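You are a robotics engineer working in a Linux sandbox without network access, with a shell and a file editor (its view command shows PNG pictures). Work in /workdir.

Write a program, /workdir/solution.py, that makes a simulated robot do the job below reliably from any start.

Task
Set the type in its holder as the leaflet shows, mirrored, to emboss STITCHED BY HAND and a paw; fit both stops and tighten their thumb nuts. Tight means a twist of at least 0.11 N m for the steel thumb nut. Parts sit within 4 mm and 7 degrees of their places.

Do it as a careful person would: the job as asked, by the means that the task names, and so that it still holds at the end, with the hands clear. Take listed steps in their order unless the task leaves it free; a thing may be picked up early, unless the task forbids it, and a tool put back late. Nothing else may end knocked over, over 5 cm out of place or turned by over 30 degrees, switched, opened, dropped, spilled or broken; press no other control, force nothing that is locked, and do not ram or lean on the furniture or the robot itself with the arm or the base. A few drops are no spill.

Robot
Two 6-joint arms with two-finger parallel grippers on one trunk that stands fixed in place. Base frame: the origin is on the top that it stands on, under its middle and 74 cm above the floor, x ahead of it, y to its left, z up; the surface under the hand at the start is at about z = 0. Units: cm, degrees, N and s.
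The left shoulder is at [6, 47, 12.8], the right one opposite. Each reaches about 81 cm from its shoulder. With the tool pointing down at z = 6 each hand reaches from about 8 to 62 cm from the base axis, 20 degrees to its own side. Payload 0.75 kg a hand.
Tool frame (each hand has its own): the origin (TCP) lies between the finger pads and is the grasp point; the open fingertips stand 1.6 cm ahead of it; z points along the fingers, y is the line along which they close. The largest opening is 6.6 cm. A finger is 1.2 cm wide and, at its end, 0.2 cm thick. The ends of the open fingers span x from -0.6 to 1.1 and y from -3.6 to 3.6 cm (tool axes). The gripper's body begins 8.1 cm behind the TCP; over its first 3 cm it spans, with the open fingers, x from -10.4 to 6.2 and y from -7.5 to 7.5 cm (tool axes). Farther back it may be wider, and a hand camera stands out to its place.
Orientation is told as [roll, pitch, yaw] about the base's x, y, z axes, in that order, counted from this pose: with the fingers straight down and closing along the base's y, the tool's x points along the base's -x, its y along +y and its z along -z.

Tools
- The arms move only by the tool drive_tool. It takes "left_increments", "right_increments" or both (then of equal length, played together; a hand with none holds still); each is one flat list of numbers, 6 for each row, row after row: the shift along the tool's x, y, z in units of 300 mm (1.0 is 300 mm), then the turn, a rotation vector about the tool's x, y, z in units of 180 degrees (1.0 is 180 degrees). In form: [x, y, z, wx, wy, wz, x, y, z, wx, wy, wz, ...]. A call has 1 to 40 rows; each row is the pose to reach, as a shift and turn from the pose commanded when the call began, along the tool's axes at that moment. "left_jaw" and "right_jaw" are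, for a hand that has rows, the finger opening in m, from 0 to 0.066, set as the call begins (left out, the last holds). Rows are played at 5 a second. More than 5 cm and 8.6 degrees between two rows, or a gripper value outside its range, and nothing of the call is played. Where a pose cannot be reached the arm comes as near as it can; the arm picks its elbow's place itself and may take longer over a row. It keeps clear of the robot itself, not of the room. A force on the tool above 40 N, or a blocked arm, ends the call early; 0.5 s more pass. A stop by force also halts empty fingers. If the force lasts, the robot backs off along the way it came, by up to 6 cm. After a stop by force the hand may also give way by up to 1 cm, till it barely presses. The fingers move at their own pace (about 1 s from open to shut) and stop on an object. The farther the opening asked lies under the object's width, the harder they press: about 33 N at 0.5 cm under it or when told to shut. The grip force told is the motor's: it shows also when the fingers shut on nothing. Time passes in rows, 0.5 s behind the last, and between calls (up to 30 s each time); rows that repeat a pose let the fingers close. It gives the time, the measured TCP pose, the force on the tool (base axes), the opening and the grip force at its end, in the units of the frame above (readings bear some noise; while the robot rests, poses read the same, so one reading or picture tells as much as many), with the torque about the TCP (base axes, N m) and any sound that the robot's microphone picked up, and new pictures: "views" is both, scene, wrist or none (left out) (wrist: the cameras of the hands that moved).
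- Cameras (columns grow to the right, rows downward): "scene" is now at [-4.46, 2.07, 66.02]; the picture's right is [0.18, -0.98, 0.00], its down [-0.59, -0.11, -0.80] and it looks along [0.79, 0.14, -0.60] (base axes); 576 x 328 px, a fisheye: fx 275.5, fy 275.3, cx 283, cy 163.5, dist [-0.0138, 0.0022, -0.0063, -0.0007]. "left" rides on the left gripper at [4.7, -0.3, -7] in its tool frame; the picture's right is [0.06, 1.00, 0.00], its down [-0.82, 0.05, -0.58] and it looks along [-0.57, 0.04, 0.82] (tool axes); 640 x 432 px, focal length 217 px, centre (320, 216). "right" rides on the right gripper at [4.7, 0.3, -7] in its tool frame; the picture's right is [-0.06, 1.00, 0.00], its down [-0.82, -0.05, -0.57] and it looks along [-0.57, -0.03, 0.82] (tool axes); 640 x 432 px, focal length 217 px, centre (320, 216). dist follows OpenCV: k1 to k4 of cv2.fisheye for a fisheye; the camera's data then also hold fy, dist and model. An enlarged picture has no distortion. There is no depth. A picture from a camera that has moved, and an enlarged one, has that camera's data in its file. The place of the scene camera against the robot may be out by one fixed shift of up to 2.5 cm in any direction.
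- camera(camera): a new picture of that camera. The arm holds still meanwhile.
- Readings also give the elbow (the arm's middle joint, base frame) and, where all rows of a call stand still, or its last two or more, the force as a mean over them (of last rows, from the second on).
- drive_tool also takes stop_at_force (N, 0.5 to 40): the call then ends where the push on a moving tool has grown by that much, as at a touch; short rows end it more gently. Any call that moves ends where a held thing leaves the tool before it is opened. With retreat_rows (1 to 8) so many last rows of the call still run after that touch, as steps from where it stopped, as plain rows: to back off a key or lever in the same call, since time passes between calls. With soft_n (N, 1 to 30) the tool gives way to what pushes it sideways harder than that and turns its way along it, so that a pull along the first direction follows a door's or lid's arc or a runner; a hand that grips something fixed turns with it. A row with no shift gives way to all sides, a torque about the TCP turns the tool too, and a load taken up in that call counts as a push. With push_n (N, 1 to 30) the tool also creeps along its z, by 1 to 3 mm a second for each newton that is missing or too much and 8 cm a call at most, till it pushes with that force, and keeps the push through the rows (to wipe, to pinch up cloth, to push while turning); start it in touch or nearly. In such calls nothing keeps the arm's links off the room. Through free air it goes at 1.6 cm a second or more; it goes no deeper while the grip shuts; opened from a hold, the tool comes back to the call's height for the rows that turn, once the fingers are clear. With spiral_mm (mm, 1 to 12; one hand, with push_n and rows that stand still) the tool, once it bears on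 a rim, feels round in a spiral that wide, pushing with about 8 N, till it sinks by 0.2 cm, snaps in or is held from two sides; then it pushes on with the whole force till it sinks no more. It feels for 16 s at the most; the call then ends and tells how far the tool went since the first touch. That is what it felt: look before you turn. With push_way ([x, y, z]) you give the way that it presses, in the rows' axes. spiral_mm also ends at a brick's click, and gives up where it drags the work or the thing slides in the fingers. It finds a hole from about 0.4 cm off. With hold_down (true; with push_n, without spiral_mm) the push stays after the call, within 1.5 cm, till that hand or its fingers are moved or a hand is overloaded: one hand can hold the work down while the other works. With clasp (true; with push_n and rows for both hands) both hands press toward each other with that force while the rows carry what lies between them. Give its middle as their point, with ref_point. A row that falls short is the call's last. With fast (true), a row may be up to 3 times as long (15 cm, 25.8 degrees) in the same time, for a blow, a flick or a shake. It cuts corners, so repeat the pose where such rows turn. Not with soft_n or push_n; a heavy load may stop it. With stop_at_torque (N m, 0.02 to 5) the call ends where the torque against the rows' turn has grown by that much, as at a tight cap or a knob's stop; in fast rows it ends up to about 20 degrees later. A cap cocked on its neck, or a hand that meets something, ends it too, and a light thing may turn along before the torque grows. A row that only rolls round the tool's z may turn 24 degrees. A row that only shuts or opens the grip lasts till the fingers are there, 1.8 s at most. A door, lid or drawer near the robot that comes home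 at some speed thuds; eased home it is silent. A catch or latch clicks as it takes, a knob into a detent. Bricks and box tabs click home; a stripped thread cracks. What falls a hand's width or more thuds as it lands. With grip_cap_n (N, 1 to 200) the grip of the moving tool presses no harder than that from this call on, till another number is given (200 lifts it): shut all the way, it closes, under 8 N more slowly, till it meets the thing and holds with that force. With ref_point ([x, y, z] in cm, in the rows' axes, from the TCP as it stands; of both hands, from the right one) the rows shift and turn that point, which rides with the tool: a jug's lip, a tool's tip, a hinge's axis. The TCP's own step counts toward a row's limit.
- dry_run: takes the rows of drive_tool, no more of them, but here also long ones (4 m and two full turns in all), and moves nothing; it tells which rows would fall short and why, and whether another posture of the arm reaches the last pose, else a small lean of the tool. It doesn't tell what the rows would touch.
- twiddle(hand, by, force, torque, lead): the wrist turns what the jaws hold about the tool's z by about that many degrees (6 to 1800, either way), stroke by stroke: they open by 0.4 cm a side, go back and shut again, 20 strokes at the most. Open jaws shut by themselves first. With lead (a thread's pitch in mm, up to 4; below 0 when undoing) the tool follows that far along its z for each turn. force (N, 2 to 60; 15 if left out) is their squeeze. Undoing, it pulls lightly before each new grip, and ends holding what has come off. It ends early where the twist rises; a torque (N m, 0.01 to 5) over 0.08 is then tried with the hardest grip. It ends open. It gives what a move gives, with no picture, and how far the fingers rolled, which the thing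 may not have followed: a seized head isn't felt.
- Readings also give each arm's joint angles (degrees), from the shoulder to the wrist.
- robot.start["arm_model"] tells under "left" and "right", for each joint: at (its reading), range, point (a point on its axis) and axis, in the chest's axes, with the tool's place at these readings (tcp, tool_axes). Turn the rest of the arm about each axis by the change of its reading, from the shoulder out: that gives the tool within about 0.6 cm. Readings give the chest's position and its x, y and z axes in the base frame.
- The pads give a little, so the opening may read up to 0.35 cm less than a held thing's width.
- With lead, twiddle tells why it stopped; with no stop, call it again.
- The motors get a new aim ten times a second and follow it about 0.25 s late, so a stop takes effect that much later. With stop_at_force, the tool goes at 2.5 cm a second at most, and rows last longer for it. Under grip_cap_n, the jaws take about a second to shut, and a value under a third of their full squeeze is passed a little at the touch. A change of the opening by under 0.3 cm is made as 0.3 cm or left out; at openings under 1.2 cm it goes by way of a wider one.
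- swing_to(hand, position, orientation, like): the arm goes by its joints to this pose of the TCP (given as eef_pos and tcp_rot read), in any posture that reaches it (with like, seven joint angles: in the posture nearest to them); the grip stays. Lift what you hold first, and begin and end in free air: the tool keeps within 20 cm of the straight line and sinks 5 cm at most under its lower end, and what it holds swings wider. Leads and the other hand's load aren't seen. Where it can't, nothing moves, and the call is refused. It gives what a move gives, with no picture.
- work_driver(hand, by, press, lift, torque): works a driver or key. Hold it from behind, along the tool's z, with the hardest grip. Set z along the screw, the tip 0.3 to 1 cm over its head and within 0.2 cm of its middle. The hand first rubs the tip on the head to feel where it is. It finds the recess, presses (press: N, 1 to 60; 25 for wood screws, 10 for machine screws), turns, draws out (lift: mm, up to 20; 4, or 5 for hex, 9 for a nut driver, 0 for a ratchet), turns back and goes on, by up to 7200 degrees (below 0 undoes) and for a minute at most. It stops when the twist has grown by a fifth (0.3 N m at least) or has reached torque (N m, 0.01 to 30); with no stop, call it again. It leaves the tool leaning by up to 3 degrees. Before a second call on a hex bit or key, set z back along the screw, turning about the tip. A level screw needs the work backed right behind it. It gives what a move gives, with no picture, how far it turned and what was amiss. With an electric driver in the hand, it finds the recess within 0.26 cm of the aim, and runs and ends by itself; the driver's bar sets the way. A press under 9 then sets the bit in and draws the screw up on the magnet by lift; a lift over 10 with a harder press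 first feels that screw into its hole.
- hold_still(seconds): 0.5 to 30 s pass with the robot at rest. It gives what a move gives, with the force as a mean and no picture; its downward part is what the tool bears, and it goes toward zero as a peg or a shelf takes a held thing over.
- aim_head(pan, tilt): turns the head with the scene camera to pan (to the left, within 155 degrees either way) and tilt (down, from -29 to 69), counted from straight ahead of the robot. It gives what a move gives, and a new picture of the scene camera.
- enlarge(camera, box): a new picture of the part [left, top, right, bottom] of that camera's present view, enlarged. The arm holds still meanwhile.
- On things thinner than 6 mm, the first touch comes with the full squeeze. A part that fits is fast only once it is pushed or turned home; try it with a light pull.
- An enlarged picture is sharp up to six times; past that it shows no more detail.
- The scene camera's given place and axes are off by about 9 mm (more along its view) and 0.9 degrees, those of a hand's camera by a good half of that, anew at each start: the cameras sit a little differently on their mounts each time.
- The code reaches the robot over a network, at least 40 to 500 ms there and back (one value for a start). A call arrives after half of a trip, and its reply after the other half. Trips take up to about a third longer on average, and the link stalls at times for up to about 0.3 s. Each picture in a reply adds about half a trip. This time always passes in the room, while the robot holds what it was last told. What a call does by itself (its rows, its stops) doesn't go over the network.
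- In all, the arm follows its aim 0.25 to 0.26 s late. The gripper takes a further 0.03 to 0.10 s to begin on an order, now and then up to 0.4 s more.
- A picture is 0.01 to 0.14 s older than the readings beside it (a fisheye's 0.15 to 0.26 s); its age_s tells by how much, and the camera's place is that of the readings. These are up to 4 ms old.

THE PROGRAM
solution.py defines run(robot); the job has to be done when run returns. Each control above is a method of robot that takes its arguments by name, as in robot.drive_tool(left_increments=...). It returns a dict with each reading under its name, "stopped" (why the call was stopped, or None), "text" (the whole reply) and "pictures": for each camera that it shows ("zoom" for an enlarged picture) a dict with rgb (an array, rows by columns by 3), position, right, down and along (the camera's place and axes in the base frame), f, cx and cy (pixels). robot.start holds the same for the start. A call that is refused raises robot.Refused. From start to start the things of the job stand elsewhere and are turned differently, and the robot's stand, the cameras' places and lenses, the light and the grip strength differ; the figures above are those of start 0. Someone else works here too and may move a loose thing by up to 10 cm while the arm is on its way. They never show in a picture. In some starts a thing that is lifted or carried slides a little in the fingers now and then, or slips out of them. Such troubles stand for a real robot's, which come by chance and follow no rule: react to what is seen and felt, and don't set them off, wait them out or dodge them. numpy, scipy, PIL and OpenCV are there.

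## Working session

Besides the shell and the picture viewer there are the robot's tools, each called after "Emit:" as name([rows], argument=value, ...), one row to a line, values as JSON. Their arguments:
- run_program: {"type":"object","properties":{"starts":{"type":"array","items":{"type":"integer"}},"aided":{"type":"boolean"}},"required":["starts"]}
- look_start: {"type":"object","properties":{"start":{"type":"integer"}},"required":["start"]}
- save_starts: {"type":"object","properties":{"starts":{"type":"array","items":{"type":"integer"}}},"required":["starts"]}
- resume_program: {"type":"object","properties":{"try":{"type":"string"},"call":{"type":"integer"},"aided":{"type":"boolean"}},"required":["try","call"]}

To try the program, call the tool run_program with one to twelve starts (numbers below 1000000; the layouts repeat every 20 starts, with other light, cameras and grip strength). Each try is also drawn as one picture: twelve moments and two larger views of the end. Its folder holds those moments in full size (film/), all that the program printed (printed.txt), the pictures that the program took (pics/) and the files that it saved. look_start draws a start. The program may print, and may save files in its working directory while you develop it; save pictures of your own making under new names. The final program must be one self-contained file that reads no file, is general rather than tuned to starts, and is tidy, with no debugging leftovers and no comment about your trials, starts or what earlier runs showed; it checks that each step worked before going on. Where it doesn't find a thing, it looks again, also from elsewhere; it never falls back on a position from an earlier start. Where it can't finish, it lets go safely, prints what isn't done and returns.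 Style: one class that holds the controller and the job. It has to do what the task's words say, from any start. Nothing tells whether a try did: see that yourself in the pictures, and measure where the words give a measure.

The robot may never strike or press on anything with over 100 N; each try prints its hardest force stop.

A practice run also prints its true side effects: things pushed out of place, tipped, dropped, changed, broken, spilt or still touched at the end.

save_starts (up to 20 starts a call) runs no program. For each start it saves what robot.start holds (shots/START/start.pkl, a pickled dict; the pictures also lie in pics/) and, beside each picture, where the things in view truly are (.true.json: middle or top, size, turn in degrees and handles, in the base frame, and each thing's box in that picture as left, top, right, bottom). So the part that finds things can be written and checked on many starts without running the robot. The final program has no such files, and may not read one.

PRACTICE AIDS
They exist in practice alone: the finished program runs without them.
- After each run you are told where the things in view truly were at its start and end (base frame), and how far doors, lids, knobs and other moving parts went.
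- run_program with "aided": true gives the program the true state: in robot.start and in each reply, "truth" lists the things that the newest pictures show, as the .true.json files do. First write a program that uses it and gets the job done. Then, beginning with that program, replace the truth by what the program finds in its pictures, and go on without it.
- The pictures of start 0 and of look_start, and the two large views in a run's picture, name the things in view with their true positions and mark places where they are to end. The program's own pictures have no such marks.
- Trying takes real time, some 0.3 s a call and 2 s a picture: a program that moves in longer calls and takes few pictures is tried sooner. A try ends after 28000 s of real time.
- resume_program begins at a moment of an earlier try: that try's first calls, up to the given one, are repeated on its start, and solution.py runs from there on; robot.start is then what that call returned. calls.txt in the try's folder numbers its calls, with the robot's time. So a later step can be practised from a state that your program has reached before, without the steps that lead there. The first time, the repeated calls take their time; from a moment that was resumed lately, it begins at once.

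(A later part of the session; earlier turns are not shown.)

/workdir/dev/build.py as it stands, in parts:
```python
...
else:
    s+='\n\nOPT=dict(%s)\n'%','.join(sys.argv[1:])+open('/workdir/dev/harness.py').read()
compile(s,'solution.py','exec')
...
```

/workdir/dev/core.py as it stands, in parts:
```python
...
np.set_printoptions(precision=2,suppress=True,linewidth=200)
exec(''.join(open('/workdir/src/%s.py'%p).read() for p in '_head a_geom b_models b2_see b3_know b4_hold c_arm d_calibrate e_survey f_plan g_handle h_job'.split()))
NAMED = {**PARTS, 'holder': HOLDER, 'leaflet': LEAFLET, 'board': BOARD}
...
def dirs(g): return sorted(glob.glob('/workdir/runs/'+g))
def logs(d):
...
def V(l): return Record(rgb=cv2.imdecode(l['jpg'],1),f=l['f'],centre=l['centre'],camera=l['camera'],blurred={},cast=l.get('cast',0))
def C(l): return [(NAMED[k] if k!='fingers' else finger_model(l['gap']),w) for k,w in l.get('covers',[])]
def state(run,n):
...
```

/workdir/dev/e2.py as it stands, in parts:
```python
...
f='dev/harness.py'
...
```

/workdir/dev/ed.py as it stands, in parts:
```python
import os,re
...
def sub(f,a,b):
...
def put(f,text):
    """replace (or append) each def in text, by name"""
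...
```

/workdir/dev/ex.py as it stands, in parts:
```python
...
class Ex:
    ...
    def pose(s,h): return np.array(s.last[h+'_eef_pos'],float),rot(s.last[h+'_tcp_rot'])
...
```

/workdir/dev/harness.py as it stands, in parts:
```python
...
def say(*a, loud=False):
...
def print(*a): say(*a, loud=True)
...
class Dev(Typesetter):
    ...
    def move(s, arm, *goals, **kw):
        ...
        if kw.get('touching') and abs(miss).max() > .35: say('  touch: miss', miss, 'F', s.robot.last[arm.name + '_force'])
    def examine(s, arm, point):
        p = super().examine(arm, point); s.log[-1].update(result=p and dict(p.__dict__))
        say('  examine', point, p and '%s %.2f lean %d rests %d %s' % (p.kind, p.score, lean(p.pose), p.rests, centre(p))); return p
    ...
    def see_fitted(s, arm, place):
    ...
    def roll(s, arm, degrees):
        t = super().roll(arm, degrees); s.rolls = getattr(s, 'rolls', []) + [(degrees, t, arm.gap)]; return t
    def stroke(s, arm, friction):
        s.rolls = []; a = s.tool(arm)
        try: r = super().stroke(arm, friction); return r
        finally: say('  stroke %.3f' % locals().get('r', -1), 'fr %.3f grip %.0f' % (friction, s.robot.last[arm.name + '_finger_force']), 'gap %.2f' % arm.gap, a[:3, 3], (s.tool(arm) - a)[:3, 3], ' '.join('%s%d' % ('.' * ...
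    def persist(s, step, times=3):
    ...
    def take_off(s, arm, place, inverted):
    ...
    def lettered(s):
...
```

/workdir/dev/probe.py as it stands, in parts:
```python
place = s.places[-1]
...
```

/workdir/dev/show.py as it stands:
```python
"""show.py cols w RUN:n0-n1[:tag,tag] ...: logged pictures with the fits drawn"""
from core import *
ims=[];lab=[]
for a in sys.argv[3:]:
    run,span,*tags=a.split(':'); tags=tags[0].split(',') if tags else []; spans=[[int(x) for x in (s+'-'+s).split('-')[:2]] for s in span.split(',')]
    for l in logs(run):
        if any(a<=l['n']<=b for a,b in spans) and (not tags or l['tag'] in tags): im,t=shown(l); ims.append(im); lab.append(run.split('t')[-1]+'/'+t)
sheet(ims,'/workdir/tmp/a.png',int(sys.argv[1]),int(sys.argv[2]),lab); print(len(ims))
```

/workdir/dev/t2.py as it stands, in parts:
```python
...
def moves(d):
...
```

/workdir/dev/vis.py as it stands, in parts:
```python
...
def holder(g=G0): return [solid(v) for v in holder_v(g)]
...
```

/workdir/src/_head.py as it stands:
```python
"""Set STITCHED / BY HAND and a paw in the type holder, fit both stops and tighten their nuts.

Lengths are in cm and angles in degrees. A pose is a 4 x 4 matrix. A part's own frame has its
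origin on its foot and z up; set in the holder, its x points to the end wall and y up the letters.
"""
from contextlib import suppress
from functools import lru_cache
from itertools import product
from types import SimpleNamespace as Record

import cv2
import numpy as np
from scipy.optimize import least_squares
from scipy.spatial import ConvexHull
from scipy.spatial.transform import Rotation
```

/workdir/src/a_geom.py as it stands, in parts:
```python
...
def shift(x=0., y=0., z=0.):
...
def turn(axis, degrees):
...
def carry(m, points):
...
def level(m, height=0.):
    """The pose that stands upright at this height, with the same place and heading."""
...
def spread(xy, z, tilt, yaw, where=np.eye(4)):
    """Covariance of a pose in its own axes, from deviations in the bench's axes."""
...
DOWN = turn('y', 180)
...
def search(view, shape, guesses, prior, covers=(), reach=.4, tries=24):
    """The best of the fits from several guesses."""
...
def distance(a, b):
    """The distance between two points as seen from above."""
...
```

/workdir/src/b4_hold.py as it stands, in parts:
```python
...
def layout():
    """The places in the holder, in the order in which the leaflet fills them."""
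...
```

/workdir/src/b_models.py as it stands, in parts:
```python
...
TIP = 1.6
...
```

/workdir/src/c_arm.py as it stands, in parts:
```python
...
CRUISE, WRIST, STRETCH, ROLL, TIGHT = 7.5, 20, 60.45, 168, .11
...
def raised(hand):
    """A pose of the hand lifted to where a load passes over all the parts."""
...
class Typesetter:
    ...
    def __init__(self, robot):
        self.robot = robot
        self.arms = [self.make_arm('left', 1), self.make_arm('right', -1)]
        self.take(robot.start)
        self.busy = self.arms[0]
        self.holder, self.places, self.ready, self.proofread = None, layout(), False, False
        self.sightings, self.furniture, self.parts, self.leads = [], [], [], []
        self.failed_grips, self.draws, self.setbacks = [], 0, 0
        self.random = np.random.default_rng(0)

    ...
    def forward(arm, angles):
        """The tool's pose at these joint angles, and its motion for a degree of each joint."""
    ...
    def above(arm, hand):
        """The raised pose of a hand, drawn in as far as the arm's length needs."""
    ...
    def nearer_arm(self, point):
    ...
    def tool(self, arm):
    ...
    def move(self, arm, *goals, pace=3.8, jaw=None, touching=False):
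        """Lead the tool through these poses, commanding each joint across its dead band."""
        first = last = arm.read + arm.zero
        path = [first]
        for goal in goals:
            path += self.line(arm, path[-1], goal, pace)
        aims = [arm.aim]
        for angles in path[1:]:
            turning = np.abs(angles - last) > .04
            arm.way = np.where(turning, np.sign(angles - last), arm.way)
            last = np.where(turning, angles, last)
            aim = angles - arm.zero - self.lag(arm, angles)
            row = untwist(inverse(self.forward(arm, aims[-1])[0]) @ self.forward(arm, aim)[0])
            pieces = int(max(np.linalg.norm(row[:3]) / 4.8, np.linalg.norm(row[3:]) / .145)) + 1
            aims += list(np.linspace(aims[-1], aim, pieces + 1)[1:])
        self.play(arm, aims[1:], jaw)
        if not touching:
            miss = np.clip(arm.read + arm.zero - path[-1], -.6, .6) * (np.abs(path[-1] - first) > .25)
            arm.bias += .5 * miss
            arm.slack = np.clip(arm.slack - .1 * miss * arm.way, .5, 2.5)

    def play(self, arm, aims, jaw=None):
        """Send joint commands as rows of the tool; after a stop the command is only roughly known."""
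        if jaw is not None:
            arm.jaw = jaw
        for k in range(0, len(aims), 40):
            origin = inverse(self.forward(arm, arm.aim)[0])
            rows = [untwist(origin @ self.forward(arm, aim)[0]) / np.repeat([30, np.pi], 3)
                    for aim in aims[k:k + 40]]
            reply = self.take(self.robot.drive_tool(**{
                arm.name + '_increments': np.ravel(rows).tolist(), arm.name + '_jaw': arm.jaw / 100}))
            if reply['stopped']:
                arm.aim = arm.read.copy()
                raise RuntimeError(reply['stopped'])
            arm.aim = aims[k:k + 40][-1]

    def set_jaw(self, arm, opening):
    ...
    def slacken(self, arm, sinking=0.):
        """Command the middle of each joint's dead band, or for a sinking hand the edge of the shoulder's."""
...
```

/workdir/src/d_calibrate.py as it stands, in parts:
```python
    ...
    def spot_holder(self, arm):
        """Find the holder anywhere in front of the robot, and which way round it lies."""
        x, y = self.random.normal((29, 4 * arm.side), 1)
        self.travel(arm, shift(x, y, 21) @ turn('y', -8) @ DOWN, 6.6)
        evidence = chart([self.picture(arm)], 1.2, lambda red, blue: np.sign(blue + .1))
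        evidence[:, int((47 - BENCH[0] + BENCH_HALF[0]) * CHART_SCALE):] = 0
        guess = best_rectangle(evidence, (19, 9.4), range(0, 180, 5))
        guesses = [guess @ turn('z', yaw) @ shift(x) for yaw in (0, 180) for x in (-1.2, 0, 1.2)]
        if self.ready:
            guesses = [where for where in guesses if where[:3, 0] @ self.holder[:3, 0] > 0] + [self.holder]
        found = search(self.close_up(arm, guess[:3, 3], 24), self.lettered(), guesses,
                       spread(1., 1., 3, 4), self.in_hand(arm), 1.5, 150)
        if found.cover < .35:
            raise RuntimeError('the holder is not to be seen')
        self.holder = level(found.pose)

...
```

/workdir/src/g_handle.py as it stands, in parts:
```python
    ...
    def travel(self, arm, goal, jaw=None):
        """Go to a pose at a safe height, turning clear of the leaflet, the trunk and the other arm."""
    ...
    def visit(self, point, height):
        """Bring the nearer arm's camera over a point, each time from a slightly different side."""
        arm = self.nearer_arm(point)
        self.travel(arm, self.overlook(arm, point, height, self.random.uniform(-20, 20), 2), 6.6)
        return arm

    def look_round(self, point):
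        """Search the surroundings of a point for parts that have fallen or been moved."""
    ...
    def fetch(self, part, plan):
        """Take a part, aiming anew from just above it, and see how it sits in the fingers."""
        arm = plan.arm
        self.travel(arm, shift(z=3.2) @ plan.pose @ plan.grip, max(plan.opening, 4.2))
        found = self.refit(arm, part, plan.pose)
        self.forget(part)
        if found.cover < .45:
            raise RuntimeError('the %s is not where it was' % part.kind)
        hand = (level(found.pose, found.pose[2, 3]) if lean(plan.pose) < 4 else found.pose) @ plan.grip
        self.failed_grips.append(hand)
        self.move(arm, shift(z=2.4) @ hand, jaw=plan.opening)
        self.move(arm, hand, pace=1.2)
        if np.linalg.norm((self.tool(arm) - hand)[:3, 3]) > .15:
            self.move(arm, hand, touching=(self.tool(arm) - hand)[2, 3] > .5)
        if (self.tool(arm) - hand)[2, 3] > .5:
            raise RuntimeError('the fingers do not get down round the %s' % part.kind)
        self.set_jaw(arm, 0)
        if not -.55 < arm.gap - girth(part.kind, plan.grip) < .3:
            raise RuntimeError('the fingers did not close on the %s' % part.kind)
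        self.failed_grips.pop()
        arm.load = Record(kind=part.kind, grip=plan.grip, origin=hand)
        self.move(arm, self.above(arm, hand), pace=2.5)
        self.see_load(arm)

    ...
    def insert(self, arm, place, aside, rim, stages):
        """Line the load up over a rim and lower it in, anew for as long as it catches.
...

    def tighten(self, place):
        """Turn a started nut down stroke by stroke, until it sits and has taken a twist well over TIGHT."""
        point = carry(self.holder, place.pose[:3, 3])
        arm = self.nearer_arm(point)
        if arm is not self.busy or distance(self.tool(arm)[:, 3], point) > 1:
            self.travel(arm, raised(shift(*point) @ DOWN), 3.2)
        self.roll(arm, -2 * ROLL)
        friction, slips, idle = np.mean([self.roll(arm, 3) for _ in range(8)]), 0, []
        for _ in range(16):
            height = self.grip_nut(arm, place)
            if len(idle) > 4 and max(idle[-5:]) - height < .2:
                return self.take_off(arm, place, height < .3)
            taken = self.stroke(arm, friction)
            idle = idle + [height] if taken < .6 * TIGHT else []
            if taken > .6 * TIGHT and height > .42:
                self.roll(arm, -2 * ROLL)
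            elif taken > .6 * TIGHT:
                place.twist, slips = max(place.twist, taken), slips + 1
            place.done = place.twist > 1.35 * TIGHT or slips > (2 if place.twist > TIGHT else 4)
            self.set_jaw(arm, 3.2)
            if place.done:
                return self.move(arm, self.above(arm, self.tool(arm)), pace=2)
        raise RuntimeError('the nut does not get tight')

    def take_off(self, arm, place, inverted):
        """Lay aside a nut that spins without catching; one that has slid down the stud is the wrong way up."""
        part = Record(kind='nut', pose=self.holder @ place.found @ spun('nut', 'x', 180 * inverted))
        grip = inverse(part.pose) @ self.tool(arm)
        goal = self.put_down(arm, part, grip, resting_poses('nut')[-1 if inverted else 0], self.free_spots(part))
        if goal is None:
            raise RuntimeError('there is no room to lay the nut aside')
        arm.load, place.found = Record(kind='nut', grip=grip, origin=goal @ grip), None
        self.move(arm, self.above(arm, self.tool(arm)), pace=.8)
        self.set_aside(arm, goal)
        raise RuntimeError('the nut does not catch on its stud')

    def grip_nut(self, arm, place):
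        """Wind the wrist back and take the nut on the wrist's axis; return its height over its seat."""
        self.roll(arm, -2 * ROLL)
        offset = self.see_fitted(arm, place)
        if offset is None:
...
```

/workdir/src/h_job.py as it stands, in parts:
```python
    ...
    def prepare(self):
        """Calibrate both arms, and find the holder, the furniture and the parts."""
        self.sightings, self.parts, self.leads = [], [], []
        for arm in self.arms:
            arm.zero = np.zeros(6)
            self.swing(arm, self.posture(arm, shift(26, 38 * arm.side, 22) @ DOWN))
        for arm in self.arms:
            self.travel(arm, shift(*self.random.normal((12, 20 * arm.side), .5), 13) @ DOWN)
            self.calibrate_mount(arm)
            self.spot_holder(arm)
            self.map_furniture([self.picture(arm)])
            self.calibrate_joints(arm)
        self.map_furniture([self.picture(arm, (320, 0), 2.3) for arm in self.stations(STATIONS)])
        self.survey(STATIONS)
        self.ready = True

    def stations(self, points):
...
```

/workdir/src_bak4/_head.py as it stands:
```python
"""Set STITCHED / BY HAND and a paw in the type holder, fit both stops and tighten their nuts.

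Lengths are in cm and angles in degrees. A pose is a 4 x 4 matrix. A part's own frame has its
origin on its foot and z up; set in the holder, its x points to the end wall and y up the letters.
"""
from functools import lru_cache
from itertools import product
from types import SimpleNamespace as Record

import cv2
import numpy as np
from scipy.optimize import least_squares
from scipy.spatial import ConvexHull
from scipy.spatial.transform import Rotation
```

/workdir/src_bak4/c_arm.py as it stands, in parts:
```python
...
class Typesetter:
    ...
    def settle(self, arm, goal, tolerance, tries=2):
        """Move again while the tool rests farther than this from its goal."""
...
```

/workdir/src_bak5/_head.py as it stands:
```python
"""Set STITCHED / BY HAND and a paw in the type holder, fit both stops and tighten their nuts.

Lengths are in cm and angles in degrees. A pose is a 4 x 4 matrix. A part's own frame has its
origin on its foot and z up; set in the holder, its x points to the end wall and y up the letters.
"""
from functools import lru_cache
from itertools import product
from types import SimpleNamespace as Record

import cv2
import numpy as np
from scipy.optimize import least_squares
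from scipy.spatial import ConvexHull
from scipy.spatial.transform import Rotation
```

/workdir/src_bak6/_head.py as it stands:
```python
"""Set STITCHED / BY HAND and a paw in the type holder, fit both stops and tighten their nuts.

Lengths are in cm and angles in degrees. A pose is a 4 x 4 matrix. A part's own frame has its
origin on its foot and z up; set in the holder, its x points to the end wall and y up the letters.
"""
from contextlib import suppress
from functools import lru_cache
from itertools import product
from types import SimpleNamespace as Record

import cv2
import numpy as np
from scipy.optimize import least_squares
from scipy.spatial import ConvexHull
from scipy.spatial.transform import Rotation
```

```bash
cd /workdir && for s in 69 81 75 71; do echo "--- $s"; grep -E 'stroke|holder \[' runs/021_start$s/trace.txt | tail -24 | cut -c1-210; done; tail -12 runs/021_start70/printed.txt | cut -c1-250
```

```text
--- 69
 161   191   holder [-0.13 -0.24  0.66 -0.08 -0.27  0.01] c0.55 z 0.66 lean 0.3
 164   192   holder [ 0.29 -0.28 -0.58 -0.46  0.06  0.06] c0.78 z 0.07 lean 0.6
1221  1288   stroke 0.036 fr 0.026 grip 23 gap 1.88 [42.76  3.16  4.41] [ 0.1   0.02 -0.15] 7 3 8 2 2 3 5 3 -1 4 6 1 -1 3 -1 2
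1244  1308   stroke 0.019 fr 0.026 grip 23 gap 1.91 [42.68  3.35  3.94] [-0.04  0.   -0.09] 3 2 1 1 3 2 0 4 3 2 0 1 3 5 4 4
1268  1330   stroke 0.024 fr 0.026 grip 23 gap 1.88 [42.71  3.34  4.17] [-0.02 -0.02 -0.1 ] 3 4 2 1 3 0 6 1 4 1 6 4 -2 6 4 5
1291  1351   stroke 0.022 fr 0.026 grip 23 gap 1.88 [42.6   3.49  3.76] [-0.09  0.   -0.12] -2 6 4 2 4 5 1 2 2 4 3 8 1 3 2 5
1315  1372   stroke 0.031 fr 0.026 grip 23 gap 1.88 [42.53  3.61  3.91] [-0.12  0.04 -0.13] 0 3 5 8 3 2 2 5 1 4 2 1 6 3 6 3
1339  1394   stroke 0.121 fr 0.026 grip 23 gap 1.91 [42.62  3.44  4.17] [-0.03 -0.14 -0.06] 2 6 1 5 5 8 2 8 12 .10 .18 .15 .11 .15 .16 .13
1355  1408   stroke 0.162 fr 0.026 grip 23 gap 1.88 [42.55  3.62  3.91] [ 0.1   0.02 -0.06] 10 .20 .20 .16 .13 .14 .10 .15
1427  1486   stroke 0.062 fr 0.028 grip 23 gap 1.91 [39.69  7.14  4.14] [-0.21  0.03 -0.11] 0 10 .7 .6 .4 3 0 3 1 1 2 5 3 4 9 10 .9 .6 .5 6 6
1451  1508   stroke 0.022 fr 0.028 grip 23 gap 1.88 [39.54  7.3   3.81] [-0.24  0.04 -0.1 ] 3 0 8 2 0 6 -1 4 5 5 3 7 2 6 3 3
1454  1512   holder [ 0.   -0.05  0.02  0.02 -0.11  1.31] c0.78 z 0.08 lean 0.8
1474  1529   stroke 0.041 fr 0.028 grip 23 gap 1.88 [39.37  7.42  3.73] [-0.16 -0.   -0.07] 8 4 7 2 5 -1 1 2 2 2 2 6 7 9 4 4
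1497  1550   stroke 0.049 fr 0.028 grip 23 gap 1.88 [39.24  7.55  3.96] [-0.17 -0.01 -0.17] 5 6 6 3 2 4 7 3 3 2 0 8 8 7 1 1
1521  1572   stroke 0.020 fr 0.028 grip 22 gap 1.91 [39.2   7.54  3.77] [-0.14  0.01 -0.12] 3 5 4 5 3 6 2 5 1 3 4 6 -2 4 -1 3
1545  1593   stroke 0.123 fr 0.028 grip 23 gap 1.88 [39.11  7.63  3.56] [ 0.01 -0.19 -0.08] 4 7 2 -1 3 3 4 15 .14 .15 .17 .11 .7 .8 .10 .16 .15
1560  1606   stroke 0.141 fr 0.028 grip 24 gap 1.91 [38.92  7.91  3.54] [0.31 0.09 0.  ] 12 .16 .18 .15 .17 .15 .16 .14
1576  1619   stroke 0.138 fr 0.028 grip 23 gap 1.88 [39.04  7.7   3.7 ] [ 0.1  -0.02 -0.01] 12 .13 .11 .12 .14 .19 .17 .14
--- 81
1385  1574   holder [ 0.04 -0.21 -0.24 -1.3  -0.22 -0.44] c0.75 z -0.14 lean 0.4
1410  1597   stroke 0.056 fr 0.020 grip 31 gap 1.88 [42.33  6.46  4.07] [-0.14  0.12 -0.1 ] 2 4 2 1 9 .5 .9 .7 .3 .3 0 0 3 5 2 3 7 2 5 1
1413  1601   holder [ 0.05 -0.25  0.06  1.4   0.2   0.77] c0.59 z -0.08 lean 1.0
1443  1628   stroke 0.097 fr 0.020 grip 31 gap 1.86 [42.18  6.86  4.01] [-0.21  0.17 -0.11] 7 5 6 9 .6 .0 .6 7 6 3 1 0 6 5 5 9 .10 .10 .15 .10 .11 .8 .6 .5 5
1447  1633   holder [ 0.08 -0.21  0.02 -0.28  0.07  1.49] c0.57 z -0.06 lean 0.7
1473  1656   stroke 0.046 fr 0.020 grip 31 gap 1.86 [42.15  7.19  3.94] [-0.07  0.12 -0.1 ] 5 7 4 8 4 5 4 -2 2 1 7 4 9 .6 .4 .9 .7 .4 .8 1 5
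1499  1681   stroke 0.057 fr 0.020 grip 32 gap 1.88 [42.26  7.33  3.79] [-0.1   0.12 -0.08] 1 4 8 6 5 1 1 9 .8 .7 .4 4 0 5 6 5 2 0
1523  1705   stroke 0.026 fr 0.020 grip 31 gap 1.86 [42.23  7.55  4.25] [-0.14  0.11 -0.12] 4 2 2 5 5 1 3 1 -1 3 0 1 4 3 1 9
1551  1732   stroke 0.043 fr 0.020 grip 31 gap 1.86 [42.11  7.83  3.74] [-0.16  0.08 -0.1 ] 4 7 5 3 3 1 2 1 4 -3 4 4 9 .6 .2 .3 9 .4 .2 .3 6
1554  1737   holder [ 0.05 -0.05  0.08  0.2   0.13  0.88] c0.50 z -0.01 lean 0.2
1571  1752   stroke 0.192 fr 0.020 grip 31 gap 1.86 [42.13  7.88  3.8 ] [ 0.07 -0.09 -0.09] 3 2 6 4 2 -1 2 13 .16 .15 .21 .24 .19
1643  1872   holder [ 0.18  0.06  0.14 -0.27  0.13  1.24] c0.78 z 0.13 lean 0.2
1694  1918   stroke 0.023 fr 0.021 grip 31 gap 1.88 [41.47 12.33  3.63] [-0.05 -0.06 -0.01] 1 -1 8 1 4 5 1 3 -2 1 6 -1 2 3 0 1
1719  1943   stroke 0.053 fr 0.021 grip 31 gap 1.84 [41.34 12.39  3.75] [-0.11  0.04 -0.04] 6 4 6 6 3 2 -2 -2 7 0 1 -1 10 .4 .6 .7 8 7
1743  1966   stroke 0.063 fr 0.021 grip 30 gap 1.86 [41.25 12.48  3.78] [-0.08  0.05 -0.04] 1 2 2 6 6 0 3 3 0 -2 4 7 1 9 9 .7 .7
1767  1990   stroke 0.012 fr 0.021 grip 31 gap 1.88 [41.21 12.58  3.52] [-0.11  0.03 -0.01] -5 3 3 2 1 0 4 3 2 2 2 3 3 3 2 5
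1795  2016   stroke 0.046 fr 0.021 grip 31 gap 1.88 [41.19 12.8   3.84] [-0.11 -0.05 -0.02] 2 5 3 2 -1 10 .4 .1 .4 1 0 3 2 5 -2 12 .8 .-1 .5 9 7
1981  2231   stroke 0.049 fr 0.009 grip 31 gap 1.88 [41.04 12.85  4.18] [-0.06  0.03 -0.1 ] 6 7 .4 .4 .8 .4 .1 .3 4 3 2 7 2 1 2 1 6 1 4 -1 5
2007  2256   stroke 0.038 fr 0.009 grip 31 gap 1.88 [40.95 12.99  4.05] [-0.11  0.06 -0.08] 4 8 .1 .3 .5 4 5 3 5 2 3 2 3 -2 6 6 2 4
2032  2280   stroke 0.046 fr 0.009 grip 31 gap 1.86 [40.92 13.06  3.96] [-0.09  0.04 -0.11] 3 1 8 .3 .5 .7 4 3 6 6 1 3 2 2 7 1 5 4
2056  2303   stroke 0.049 fr 0.009 grip 31 gap 1.88 [40.92 13.05  4.13] [-0.01  0.02 -0.1 ] -2 2 3 0 4 6 1 -3 0 -4 -2 1 -1 6 6 5
2085  2331   stroke 0.052 fr 0.009 grip 31 gap 1.88 [40.84 13.17  3.89] [-0.11  0.08 -0.13] 8 .4 .6 .3 -1 7 3 3 1 2 -4 -1 0 8 .4 .4 .3 6 6 0 7
2116  2361   stroke 0.082 fr 0.009 grip 31 gap 1.88 [40.75 13.32  3.69] [ 0.08 -0.14 -0.05] 8 .8 .6 .7 .4 7 8 .6 .2 .8 .-1 .8 .4 .10 .7 .7 .10 .2 .1 .2 -1 4 25
2128  2373   stroke 0.196 fr 0.009 grip 31 gap 1.86 [40.57 13.56  3.65] [ 0.15  0.14 -0.02] 20 .20 .15 .26
--- 75
 254   374   holder [ 0.06 -0.32 -0.07  0.19 -0.63 -0.09] c0.70 z 0.00 lean 0.3
 550   740   holder [ 0.07  0.01 -0.2   0.01 -1.37  0.05] c0.70 z 0.03 lean 0.7
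1038  1333   stroke 0.045 fr 0.021 grip 25 gap 1.89 [40.47 -7.11  4.08] [ 0.03 -0.14 -0.1 ] 4 1 1 0 2 3 1 1 1 0 5 5 5 5 4 12
1061  1359   stroke 0.030 fr 0.021 grip 26 gap 1.89 [40.57 -7.11  4.01] [-0.02 -0.03 -0.1 ] 3 2 4 4 4 3 8 3 3 6 1 5 4 1 3 5
1085  1386   stroke 0.053 fr 0.021 grip 25 gap 1.86 [40.7  -7.04  3.94] [-0.04  0.06 -0.14] 2 -2 6 8 7 7 2 -1 -4 4 3 -2 5 1 1 6
1109  1412   stroke 0.023 fr 0.021 grip 25 gap 1.88 [40.7  -6.99  3.84] [-0.    0.08 -0.11] 2 5 3 0 3 3 1 5 4 4 5 -4 1 4 2 2
1140  1447   stroke 0.073 fr 0.021 grip 25 gap 1.89 [40.46 -7.11  3.44] [ 0.07 -0.14 -0.01] 4 1 6 5 2 3 5 4 6 1 7 7 5 11 .11 .3 .7 .9 .8 .11 .7 .6 .7
1227  1532   stroke 0.120 fr 0.030 grip 24 gap 1.89 [ 39.45 -10.16   3.64] [ 0.15  0.06 -0.07] 9 6 3 6 14 .8 .10 .10 .12 .9 .15 .16 .14 .15
1230  1535   holder [ 0.04  0.11  0.02  0.01 -0.5  -1.54] c0.60 z 0.09 lean 1.4
1242  1548   stroke 0.159 fr 0.030 grip 25 gap 1.89 [ 39.21 -10.48   3.62] [-0.11  0.29 -0.01] 15 .13 .19 .17 .17 .23 .11 .15
1321  1652   stroke 0.034 fr 0.025 grip 25 gap 1.89 [40.42 -6.17  3.97] [ 0.03 -0.23 -0.11] 2 8 6 4 8 5 4 1 5 -1 2 7 7 3 4 5
1345  1679   stroke 0.031 fr 0.025 grip 25 gap 1.89 [40.54 -6.22  4.16] [ 0.01  0.02 -0.11] 3 3 4 6 2 8 0 -1 2 2 2 2 5 4 7 6
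1368  1705   stroke 0.028 fr 0.025 grip 24 gap 1.88 [40.38 -6.33  3.75] [ 0.01 -0.24 -0.12] 6 5 0 4 4 4 1 4 1 1 2 5 5 4 5 7
1392  1732   stroke 0.034 fr 0.025 grip 26 gap 1.89 [40.52 -6.4   3.91] [-0.02 -0.01 -0.11] 1 3 0 5 5 2 5 8 4 4 5 1 6 2 2 3
1418  1761   stroke 0.050 fr 0.025 grip 25 gap 1.89 [40.23 -6.6   3.99] [ 0.02 -0.36 -0.1 ] 4 6 6 7 7 5 2 5 5 6 3 9 .5 .8 .7 5 6 5
1442  1788   stroke 0.148 fr 0.025 grip 25 gap 1.90 [40.25 -6.79  3.77] [ 0.18  0.05 -0.15] 2 5 5 11 .6 .7 .3 3 5 1 16 .17 .17 .17 .18 .13 .11
1457  1805   stroke 0.131 fr 0.025 grip 25 gap 1.88 [40.06 -6.97  3.62] [-0.3   0.28 -0.01] 14 .10 .16 .12 .13 .17 .17 .13
1472  1820   stroke 0.154 fr 0.025 grip 25 gap 1.88 [40.13 -6.95  3.55] [-0.24  0.27 -0.01] 15 .15 .10 .14 .17 .17 .19 .15
--- 71
 323   469   holder [-0.18  0.07  0.01 -0.3   0.46 -0.2 ] c0.49 z 0.01 lean 0.6
 326   470   holder [-0.   -0.06  0.03 -0.06  0.1  -0.01] c0.49 z 0.05 lean 0.7
 329   471   holder [ 0.06  0.01 -0.01  0.35 -0.03  0.14] c0.49 z 0.04 lean 0.5
 332   472   holder [ 0.01  0.04 -0.07 -0.22 -0.03  0.08] c0.47 z -0.04 lean 0.5
 335   474   holder [-0.01 -0.05  0.06  0.76 -0.17  0.09] c0.48 z 0.03 lean 0.6
 338   476   holder [ 0.01  0.02 -0.01 -0.55  0.23 -0.29] c0.49 z 0.01 lean 0.6
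 385   529   holder [ 0.32 -0.03  0.07 -0.3  -0.34  0.11] c0.76 z 0.07 lean 0.8
 616   770   holder [-0.31 -0.06  0.04 -0.66  0.51 -0.41] c0.67 z 0.11 lean 0.6
 751   905   holder [-0.05  0.03  0.19  0.1   1.79 -0.23] c0.69 z 0.28 lean 1.9
 754   908   holder [ 0.06  0.03 -0.23 -0.11 -1.54  0.05] c0.72 z 0.05 lean 0.4
1235  1445   holder [-0.05  0.07  0.03  1.27 -0.13  0.06] c0.78 z 0.06 lean 0.6
1285  1486   stroke 0.038 fr 0.019 grip 22 gap 1.90 [26.56 -6.33  4.09] [ 0.1  -0.28 -0.09] 4 5 0 0 5 4 0 1 2 3 0 6 6 4 7 5
1308  1508   stroke 0.051 fr 0.019 grip 22 gap 1.90 [26.61 -6.51  4.07] [ 0.1  -0.14 -0.08] 2 2 6 1 6 3 1 4 0 -4 2 3 6 5 7 9
1332  1530   stroke 0.038 fr 0.019 grip 22 gap 1.90 [26.72 -6.54  4.03] [ 0.03 -0.01 -0.08] 6 1 8 4 1 1 -3 -1 1 4 5 6 5 4 5 2
1355  1550   stroke 0.016 fr 0.019 grip 22 gap 1.88 [26.63 -6.68  3.88] [ 0.08 -0.06 -0.07] 2 4 -2 0 -2 -2 4 2 -1 5 -2 4 5 1 -1 8
1379  1573   stroke 0.035 fr 0.019 grip 22 gap 1.90 [26.71 -6.66  3.57] [ 0.01 -0.06 -0.06] 7 4 -1 3 -1 1 -2 4 2 0 4 3 3 4 1 10
1402  1594   stroke 0.152 fr 0.019 grip 22 gap 1.90 [26.71 -6.66  3.69] [-0.02  0.01 -0.09] 5 3 6 5 8 -1 7 13 .12 .19 .15 .12 .17 .17 .17
1490  1684   stroke 0.051 fr 0.011 grip 22 gap 1.87 [ 29.46 -10.03   4.22] [ 0.02 -0.   -0.11] 5 5 3 0 6 4 0 -2 -1 -1 1 2 -5 8 .5 .6 .5 7
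1526  1717   stroke 0.059 fr 0.011 grip 22 gap 1.90 [ 29.51 -10.01   4.27] [-0.01 -0.03 -0.12] 1 3 -1 7 3 4 4 7 9 .4 .6 .8 .5 .7 .6 2 9 .3 .5 .9 .2 .9 .1 .6 .7 -2 1 4
1550  1739   stroke 0.047 fr 0.011 grip 22 gap 1.90 [ 29.41 -10.16   4.04] [ 0.04 -0.02 -0.09] 2 7 5 5 2 3 0 -1 5 -4 3 1 7 4 4 5
1574  1761   stroke 0.041 fr 0.011 grip 22 gap 1.90 [ 29.35 -10.22   3.92] [ 0.07 -0.2  -0.08] 5 3 4 3 5 3 1 -3 -4 1 -3 0 3 7 4 4
1599  1784   stroke 0.059 fr 0.011 grip 22 gap 1.90 [ 29.36 -10.43   3.83] [ 0.01 -0.15 -0.08] 8 .7 .5 .2 0 4 2 5 -1 1 -2 0 1 7 7 5 3 5
1623  1805   stroke 0.150 fr 0.011 grip 22 gap 1.88 [ 29.4  -10.42   3.75] [-0.03 -0.04 -0.08] 2 0 5 8 .3 .4 .0 -3 2 12 .11 .13 .9 .16 .15 .17
2555  3056 Setback: the S is not to be seen in the fingers
2599  3122 Setback: the holder is not where it was
2672  3184 Setback: the holder is not where it was
2764  3282 Setback: the S is not to be seen in the fingers
2851  3377 Setback: the holder is not where it was
2940  3473 Setback: the S is not to be seen in the fingers
3012  3558 Setback: the holder is not where it was
3098  3651 Setback: the holder is not where it was
3140  3716 Setback: stopped in row 4 (left hand): the held thing left the tool; the commanded pose i
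3163  3753 Setback: stopped in row 3 (right hand): the held thing left the tool; the commanded pose 
3177  3772 Not done: S, T, I, T, C, H, E, D, B, Y, space, H, A, N, D, paw, stop, stop, nut, nut
3177  3772 real 3705 cpu 325 done 0 twist 0.00 0.00
```

```bash
cd /workdir && cp -r src src_bak7 && cat > dev/t4.py <<'E'
from core import *
for d in dirs('021_*'):
    run=d.split('/')[-1]
    ns=sorted(int(f.split('_')[-1][:-4]) for f in glob.glob(d+'/state_*.pkl'))
    row=[]
    for l in logs(d):
        if l['tag']=='spot_holder' and l['fits'] and l['n']>ns[0] and len(row)<5:
            o=state(run,max(n for n in ns if n<=l['n'])); v=V(l)
            best=max(l['fits'],key=lambda f:f[3]); g=level(best[2])
            c=[search(v,o.lettered(),[g@turn('z',y)@shift(x) for x in (-1.2,0,1.2)],spread(1.,1.,3,4),C(l),1.5,150).cover for y in (0,180)]
            row.append('%d(%d):%.2f/%.2f'%(l['n'],sum(p.done for p in o.places),*c))
    print(run[-2:],' '.join(row),flush=True)
E
time python dev/t4.py
```

```text
61 160(1):0.63/0.47 226(2):0.57/0.45 677(10):0.61/0.40
63 588(9):0.59/0.38
68 
69 454(6):0.63/0.43 1006(16):0.65/0.42
70 779(14):0.66/0.41 1022(17):0.58/0.44 1194(18):0.46/0.66 1337(9):0.44/0.58 1421(0):0.49/0.55
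71 171(0):0.58/0.42 424(3):0.55/0.39 481(4):0.58/0.40
73 
75 1150(18):0.73/0.49
77 620(11):0.70/0.39
78 931(16):0.75/0.48
81 273(3):0.69/0.53 347(4):0.69/0.51 583(8):0.62/0.41 653(9):0.69/0.43 728(10):0.68/0.44
88 256(2):0.66/0.47 1438(19):0.70/0.48
real	0m20.515s
user	0m32.845s
sys	0m0.860s
```

```bash
cd /workdir/dev && cat > /tmp/e1.py <<'E'
from ed import *
sub('d_calibrate','''        if self.ready:
            guesses = [where for where in guesses if where[:3, 0] @ self.holder[:3, 0] > 0] + [self.holder]
''','''        if self.holder is not None:
            guesses.append(self.holder)
''')
sub('c_arm','self.holder, self.places, self.ready, self.proofread = None, layout(), False, False','') if False else None
sub('_head','self.holder, self.places, self.ready, self.proofread = None, layout(), False, False','self.holder, self.places, self.proofread = None, layout(), False') if 'self.ready' in open('src/_head.py').read() else sub('c_arm','self.holder, self.places, self.ready, self.proofread = None, layout(), False, False','self.holder, self.places, self.proofread = None, layout(), False')
sub('h_job','        self.ready = True\n','')
sub('c_arm','arm.bias += .5 * miss','arm.bias += .3 * miss')
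sub('c_arm','''    def play(self''','''    def settle(self, arm, goal, within):
        """Move to a pose again for as long as the hand rests farther from it than this; return its miss."""
        for _ in range(4):
            miss = (self.tool(arm) - goal)[:3, 3]
            if (abs(miss) < within).all():
                break
            self.move(arm, goal, touching=miss[2] > .5)
        return (self.tool(arm) - goal)[:3, 3]

    def play(self''')
sub('g_handle','''        if np.linalg.norm((self.tool(arm) - hand)[:3, 3]) > .15:
            self.move(arm, hand, touching=(self.tool(arm) - hand)[2, 3] > .5)
        if (self.tool(arm) - hand)[2, 3] > .5:
''','''        if self.settle(arm, hand, (.15, .15, .2))[2] > .5:
''')
put('g_handle','''
    def tighten(self, place):
        """Turn a started nut down stroke by stroke, until it sits and has taken a twist well over TIGHT."""
        point = carry(self.holder, place.pose[:3, 3])
        arm = self.nearer_arm(point)
        self.travel(arm, raised(shift(*point) @ DOWN), 3.2)
        self.roll(arm, -2 * ROLL)
        friction, slips, idle = np.mean([self.roll(arm, 3) for _ in range(8)]), 0, []
        for _ in range(16):
            height = self.grip_nut(arm, place)
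            if len(idle) > 4 and max(idle[-5:]) - height < .2:
                return self.take_off(arm, place, height < .3)
            taken = self.stroke(arm, friction, carry(self.holder @ place.pose, (0, 0, TIP + .12))[2])
            idle = idle + [height] if taken < .6 * TIGHT else []
            if taken > .6 * TIGHT and height > .42:
                self.roll(arm, -2 * ROLL)
            elif taken > .6 * TIGHT:
                place.twist, slips = max(place.twist, taken), slips + 1
            place.done = place.twist > 1.35 * TIGHT or slips > (2 if place.twist > TIGHT else 4)
            self.slacken(arm)
            self.set_jaw(arm, 3.2)
            self.move(arm, shift(z=1.5) @ self.tool(arm), pace=2)
            if place.done:
                return None
        raise RuntimeError('the nut does not get tight')

    def grip_nut(self, arm, place):
        """Wind the raised hand back and take the nut on its axis; return the nut's height over its seat."""
        self.roll(arm, -2 * ROLL)
        offset = self.see_fitted(arm, place)
        if offset is None:
            raise RuntimeError('the nut is not to be seen on its stud')
        height = max(offset[2, 3], 0)
        hand = (shift(*carry(self.holder @ place.pose, (0, 0, height + .45 + TIP)))
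                @ level(pose(self.tool(arm)[:3, :3]) @ DOWN) @ DOWN @ shift(-.2 if place.twist else -.05))
        self.move(arm, shift(z=1.5) @ hand, hand, pace=1.2, jaw=3.2)
        self.settle(arm, hand, (.08, .08, .15))
        self.set_jaw(arm, 0)
        if not 1.5 < arm.gap < 2.3:
            raise RuntimeError('the fingers did not close on the nut')
        self.slacken(arm, .9)
        return height

    def stroke(self, arm, friction, floor):
        """Turn the nut in steps, in small ones where it resists; return the most twist that it took."""
        gap, twists, most = arm.gap, [0., 0.], 0.
        while (arm.sense * arm.aim[5] < ROLL - 1 and len(twists) < 32 and arm.gap > gap - .07
               and self.tool(arm)[2, 3] > floor and most < 1.7 * TIGHT
               and np.count_nonzero(np.array(twists) > .6 * TIGHT) < 8):
            twists.append(self.roll(arm, 3 if max(twists[-3:]) > .6 * TIGHT else 22) - friction)
            most = max(most, np.mean(twists[-3:]))
        return most
''')
sub('g_handle','''        arm = self.nearer_arm(point)
        self.travel(arm, raised(shift(*point) @ DOWN), 3.2)
''','''        arm = self.nearer_arm(point)
        hand = self.tool(arm)
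        if arm is not self.busy or distance(hand[:, 3], point) > 1 or hand[2, 3] < CRUISE - 2:
            self.travel(arm, self.above(arm, shift(*point) @ DOWN), 3.2)
''')
sub('dev/harness.py','''def stroke(s, arm, friction):''','''def stroke(s, arm, friction, floor):''')
sub('dev/harness.py','''super().stroke(arm, friction)''','''super().stroke(arm, friction, floor)''')
sub('dev/harness.py','''a[:3, 3], (s.tool(arm) - a)[:3, 3],''','''a[:3, 3], 'over %.2f' % (a[2, 3] - floor), (s.tool(arm) - a)[:3, 3],''')
sub('dev/harness.py','''    def examine(s''','''    def settle(s, arm, goal, within):
        n, first = s.robot.n, (s.tool(arm) - goal)[:3, 3]; miss = super().settle(arm, goal, within)
        if s.robot.n > n: say('  settle', s.robot.n - n, first, miss)
        return miss
    def examine(s''')
E
python /tmp/e1.py 2>&1 || PYTHONPATH=. python /tmp/e1.py; cd ..; grep -n ready src/*.py; diff -r src_bak7 src | grep -c '^[<>]'
```

```text
Traceback (most recent call last):
  File "/tmp/e1.py", line 1, in <module>
    from ed import *
ModuleNotFoundError: No module named 'ed'
47
```

```bash
cd /workdir && for x in "61 217" "63 579" "78 921" "61 671" "81 722" "81 762"; do set -- $x; echo "--- $1 @ $2"; awk -v n=$2 '$1>=n-22 && $1<=n' runs/021_start$1/trace.txt | tail -9 | cut -c1-170; done
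```

```text
--- 61 @ 217
 202   280  fitted T [ 0.07  0.01  0.08  0.3  -0.1   0.26] c0.60
 202   280 == advance I
 205   288   examine [ 43.5  -17.33   1.91] I 1.21 lean 0 rests 1 [ 43.57 -17.23   1.99]
 206   288  inspect I -> I 1.21 lean 0 [ 43.57 -17.23   1.99]
 206   288  plan right tilt 0 room 0.36 open 3.2 goal None cpu 0.2
 214   302   load [ 0.25  0.    0.24 -0.04  0.62 -0.15] c0.91 gap 1.89
 216   307   load [-0.22  0.03 -0.11  0.25  6.07  0.05] c0.75 gap 1.89
 217   307   gauge I [-0.58 -0.11  4.72]
 217   307 Setback: a pose is out of reach
--- 63 @ 579
 564   653 == advance Y
 567   659   examine [42.51 30.77  2.04] Y 1.17 lean 0 rests 1 [42.19 30.83  1.98]
 569   659   examine [45.17 24.35  1.4 ] None
 569   659  inspect Y -> Y 1.17 lean 0 [42.19 30.83  1.98]
 569   659  plan left tilt 0 room 0.36 open 3.2 goal None cpu 0.2
 578   672   load [-0.09 -0.   -0.19 -0.07  3.14  0.02] c0.91 gap 1.90
 579   672   holder [0.01 0.08 0.69 0.17 0.36 0.02] c0.86 z 0.66 lean 0.3
 579   672   gauge Y [-0.88 -0.24  4.05]
 579   672 Setback: a pose is out of reach
--- 78 @ 921
 908  1005   gauge stop [ 0.19 -0.02  2.33]
 911  1007   gauge stop [0.02 0.09 2.55]
 914  1008   gauge stop [-0.09 -0.19  2.66]
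 917  1011   load [-0.09 -0.    0.28 -0.27  7.96 -0.14] c0.80 gap 1.82
 918  1011   holder [ 0.04 -0.04  0.42  0.54  0.17  0.08] c0.71 z 0.34 lean 0.4
 918  1011   gauge stop [0.01 0.08 1.35]
 921  1013   holder [-0.02 -0.06 -0.43 -0.3   0.07 -0.13] c0.70 z -0.09 lean 0.2
 921  1013   gauge stop [0.04 0.01 0.41]
 921  1013 Setback: a pose is out of reach
--- 61 @ 671
 657   983   gauge Y [-0.46  0.05  1.34]
 660   986   gauge Y [-0.36 -0.05  0.02]
 663   989   gauge Y [ 0.04 -0.06  0.03]
 666   993   holder [ 0.11 -0.06 -0.22  0.34 -1.57  0.19] c0.65 z -0.01 lean 0.3
 667   993  fitted Y [-0.02 -0.07  0.03 -0.06 -0.25  0.02] c0.89
 667   993 == advance space
 669   997   examine [47.79 35.71  0.35] space 0.93 lean 89 rests 1 [47.86 35.74  0.38]
 671   997  inspect space -> space 0.93 lean 88 [47.83 35.75  0.33]
 671   997 Setback: the fingers cannot get at the space
--- 81 @ 722
 708   765   gauge Y [-0.03  0.02  0.07]
 711   768   holder [ 0.06 -0.   -0.17  0.26 -1.3   0.04] c0.73 z 0.03 lean 0.3
 712   768  fitted Y [-0.04  0.03  0.12  0.07 -0.36  0.38] c0.89
 712   768 == advance space
 714   771   examine [47.87 35.68  0.4 ] space 1.03 lean 89 rests 1 [47.96 35.69  0.45]
 716   771  inspect space -> space 1.03 lean 91 [48.   35.81  0.53]
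 716   771  plan left tilt 1 room -0.05 open 2.4 goal [30.   33.32  1.2 ] lean 90 cpu 5.4
 722   791 STOP drive_tool stopped in row 1 (left hand): the force on the tool passed its limit at 40 N (the readings
 722   791 Setback: stopped in row 1 (left hand): the force on the tool passed its limit at 40 N (the readings are from after the stop); the commanded pose is now the mea
--- 81 @ 762
 749   813  fitted D [ 0.02  0.01  0.09 -0.04  0.03  0.29] c0.80
 751   813  fitted B [-0.08  0.02  0.   -0.15 -0.17 -0.05] c0.87
 753   813  fitted Y [-0.14  0.03  0.1  -0.25  0.16  0.24] c0.91
 753   813 review wrong []
 753   813 == advance space
 755   820   examine [47.6  35.08  0.46] space 1.02 lean 89 rests 1 [47.68 35.03  0.46]
 757   820  inspect space -> space 1.02 lean 90 [47.71 35.11  0.55]
 757   820  plan left tilt 3 room -0.08 open 2.5 goal [30.59 34.34  1.2 ] lean 90 cpu 6.6
 762   837 Setback: the fingers did not close on the space
```

```bash
cd /workdir && cat start0/pics/000_left.json; echo; python - <<'E'
import pickle,glob
s=pickle.load(open(sorted(glob.glob('shots/*/start.pkl'))[0],'rb'))
print({k:v for k,v in s['pictures']['left'].items() if k!='rgb'})
print(s['left_eef_pos'],s['left_tcp_rot'],s['left_joint angles'])
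E
grep -m6 -E 'enlarge|camera' runs/021_start63/calls.txt | cut -c1-200; sed -n 576,580p runs/021_start63/calls.txt | cut -c1-260; ls pics | head -3; ls runs/*/pics 2>/dev/null | head
```

```text
{"position": [29.72, 8.28, 28.3], "right": [-0.0583, 0.9982, 0.0131], "down": [0.8217, 0.0405, 0.5685], "along": [0.5669, 0.0439, -0.8226], "f": 216.7, "cx": 320.0, "cy": 216.0, "age_s": 0.041}
{'position': array([29.72,  8.28, 28.3 ]), 'right': array([-0.0583,  0.9982,  0.0131]), 'down': array([0.8217, 0.0405, 0.5685]), 'along': array([ 0.5669,  0.0439, -0.8226]), 'f': 216.7, 'cx': 320.0, 'cy': 216.0, 'age_s': 0.041}
[34.36, 8.61, 21.17] [0.7, 0.5, -0.1] [53.6, 25.5, 0.0, 57.2, 0.0, 98.2, 53.4]
4 6.4 s camera
5 6.6 s enlarge
8 9.1 s enlarge
11 11.5 s enlarge
14 14.0 s enlarge
16 16.6 s camera
576 667.6 s enlarge
577 672.3 s drive_tool
578 672.4 s enlarge
579 672.7 s camera
580 673.9 s drive_tool
runs/002_start1/pics:
000_scene.png

runs/003_start4/pics:
004_zoom.png
009_zoom.png

runs/020_start41/pics:
1697_zoom.json
1697_zoom.png
```

```bash
cd /workdir && python dev/show.py 4 400 021_start63:578-581 021_start78:914-921:see_holder,see_load; python - <<'E'
import sys; sys.path.insert(0,'/workdir/dev')
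from core import *
from t2 import moves
for run,a,b in (('021_start63',574,580),('021_start78',905,921),('021_start69',155,165)):
    d=dirs(run)[0]; o=state(run,int(glob.glob(d+'/state_*.pkl')[0].split('_')[-1][:-4])); A={x.name:x for x in o.arms}
    for m in moves(d):
        if a<=m['n']<=b: print(run[-2:],m['n'],m['by'],'first',m['first'][1:3],'goal',m['goal'][1:3],'last',m['last'][1:3],'aim',m['aim'][1:3],'miss',m['miss'],'z',round(o.forward(A[m['arm']],m['last'])[0][2,3],2))
E
```

```text
7
63 574 fetch first [ 16.81 105.9 ] goal [ 13.22 102.81] last [ 13.27 102.81] aim [ 10.97 102.1 ] miss [ 0.02  0.12 -0.04] z 7.46
63 576 travel first [ 13.27 102.81] goal [57.53 26.55] last [56.98 25.14] aim [54.36 26.72] miss [ 0.19 -0.2   1.29] z 8.29
63 579 regain first [56.98 25.14] goal [57.62 22.93] last [60.2  19.65] aim [57.45 22.49] miss [ 0.07 -0.1  -0.95] z 7.84
78 905 insert first [52.07 37.95] goal [51.99 40.73] last [51.43 42.02] aim [49.   40.78] miss [-0.24  0.03 -0.11] z 5.06
78 908 insert first [51.43 42.02] goal [52.04 40.72] last [51.93 40.48] aim [51.79 39.35] miss [-0.06 -0.04  0.24] z 5.37
78 911 insert first [51.93 40.48] goal [52.15 40.34] last [52.03 40.42] aim [51.97 39.11] miss [0.1  0.06 0.08] z 5.3
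78 914 insert first [52.03 40.42] goal [51.31 42.26] last [50.65 43.44] aim [48.36 42.09] miss [-0.06 -0.1   0.03] z 5.09
78 915 sinks first [50.65 43.44] goal [51.59 43.73] last [51.12 44.26] aim [51.63 43.23] miss [-0.16 -0.    0.19] z 4.19
78 918 sinks first [51.12 44.26] goal [60.32 29.04] last [60.08 29.6 ] aim [60.34 27.54] miss [-0.04  0.03 -0.05] z 3.03
78 921 regain first [60.08 29.6 ] goal [59.77 21.63] last [61.51 20.79] aim [59.8  20.13] miss [ 0.11  0.06 -1.31] z 6.19
69 156 fetch first [21.76 99.67] goal [17.69 96.11] last [17.81 95.99] aim [15.24 95.23] miss [ 0.11 -0.01 -0.03] z 7.47
69 158 travel first [17.81 95.99] goal [30.44 76.22] last [30.23 76.59] aim [30.06 76.36] miss [ 0.09 -0.07 -0.01] z 7.08
69 161 insert first [30.23 76.59] goal [31.22 75.51] last [31.17 75.42] aim [30.97 74.52] miss [-0.15  0.06  0.09] z 6.86
69 164 insert first [31.17 75.42] goal [31.91 78.15] last [31.93 77.94] aim [31.69 78.13] miss [-0.18  0.11  0.1 ] z 4.96
```

```bash
cd /workdir && awk '$1>=667 && $1<=800' runs/021_start61/trace.txt | grep -vE 'fitted|gauge|examine' | cut -c1-150 | head -20; echo; awk '$1>=712 && $1<=900' runs/021_start81/trace.txt | grep -vE 'fitted|gauge|examine' | cut -c1-150 | head -34; python dev/show.py 4 400 021_start61:669-671 021_start81:714-722 021_start81:755-762
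```

```text
 667   993 == advance space
 671   997  inspect space -> space 0.93 lean 88 [47.83 35.75  0.33]
 671   997 Setback: the fingers cannot get at the space
 677  1014   spot [35.11  7.92] -177 [ 0.04 -0.05  0.01  0.12 -0.24 -0.12]
 679  1019  look_round [49.62 37.02  6.52] leads 1
 701  1029 review wrong []
 701  1029 == advance space
 705  1039  inspect space -> space 0.96 lean 89 [47.81 35.67  0.5 ]
 705  1039  plan left tilt 0 room -0.06 open 2.4 goal [32.   33.32  1.2 ] lean 90 cpu 5.6
 718  1066 == advance space
 722  1068  inspect space -> space 0.97 lean 90 [31.79 34.34  1.24]
 722  1068  plan left tilt 43 room 0.24 open 2.8 goal [32.  34.   0.8] lean 0 cpu 0.4
 731  1087   load [-0.2  -0.01 -0.03 -0.03  1.5   0.16] c0.70 gap 1.89
 735  1093 == advance space
 739  1097  inspect space -> space 0.97 lean 3 [32.07 34.    1.79]
 739  1097  plan left tilt 3 room 0.36 open 3.2 goal None cpu 0.2
 765  1126 == advance H
 771  1143  inspect 1.6 -> H 0.82 lean 90 [ 47.93 -38.35   1.06]
 771  1143  plan right tilt 43 room 0.36 open 3.2 goal [ 28.  -34.    0.8] lean 0 cpu 0.2
 785  1173 == advance H

 712   768 == advance space
 716   771  inspect space -> space 1.03 lean 91 [48.   35.81  0.53]
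 716   771  plan left tilt 1 room -0.05 open 2.4 goal [30.   33.32  1.2 ] lean 90 cpu 5.4
 722   791 STOP drive_tool stopped in row 1 (left hand): the force on the tool passed its limit at 40 N (the readings
 722   791 Setback: stopped in row 1 (left hand): the force on the tool passed its limit at 40 N (the readings are from after the stop); the commanded
 724   794   touch: miss [0.44 0.04 0.91] F [-0.5, -0.8, -5.9]
 728   800   spot [35.25  7.99] -177 [-0.05 -0.17 -0.03  0.17 -0.23  0.13]
 731   806  look_round [47.77 35.71  0.91] leads 4
 753   813 review wrong []
 753   813 == advance space
 757   820  inspect space -> space 1.02 lean 90 [47.71 35.11  0.55]
 757   820  plan left tilt 3 room -0.08 open 2.5 goal [30.59 34.34  1.2 ] lean 90 cpu 6.6
 762   837 Setback: the fingers did not close on the space
 768   844   spot [35.17  7.96] -177 [-0.16  0.04  0.    0.2   0.06  0.25]
 771   848  look_round [47.97 35.24  0.86] leads 4
 793   856 review wrong []
 793   856 == advance space
 797   862  inspect space -> space 1.00 lean 89 [49.45 33.62  0.52]
 797   862  plan left tilt 30 room 0.24 open 2.8 goal [30.59 34.34  1.2 ] lean 90 cpu 2.3
 805   875   load [-0.09  0.01  0.18 -0.17  0.1  -0.32] c0.68 gap 1.86
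 811   883 == advance space
 815   885  inspect space -> space 1.03 lean 89 [29.78 33.68  1.32]
 815   885  plan left tilt 43 room 0.24 open 2.8 goal [30.  34.   0.8] lean 0 cpu 0.4
 829   913 == advance space
 833   916  inspect space -> space 0.91 lean 0 [30.07 34.03  1.69]
 833   916  plan left tilt 0 room 0.36 open 3.2 goal None cpu 0.2
 866   941 == advance H
 872   955  inspect 1.6 -> H 0.88 lean 90 [ 47.97 -38.39   1.09]
 872   955  plan right tilt 43 room 0.36 open 3.2 goal [ 28.  -32.    0.8] lean 0 cpu 0.2
 886   982 == advance H
 889   985  inspect H -> H 1.22 lean 0 [ 28.15 -31.94   2.06]
 889   985  plan right tilt 0 room 0.36 open 2.8 goal [14.  4.  0.] lean 0 cpu 0.4
11
```

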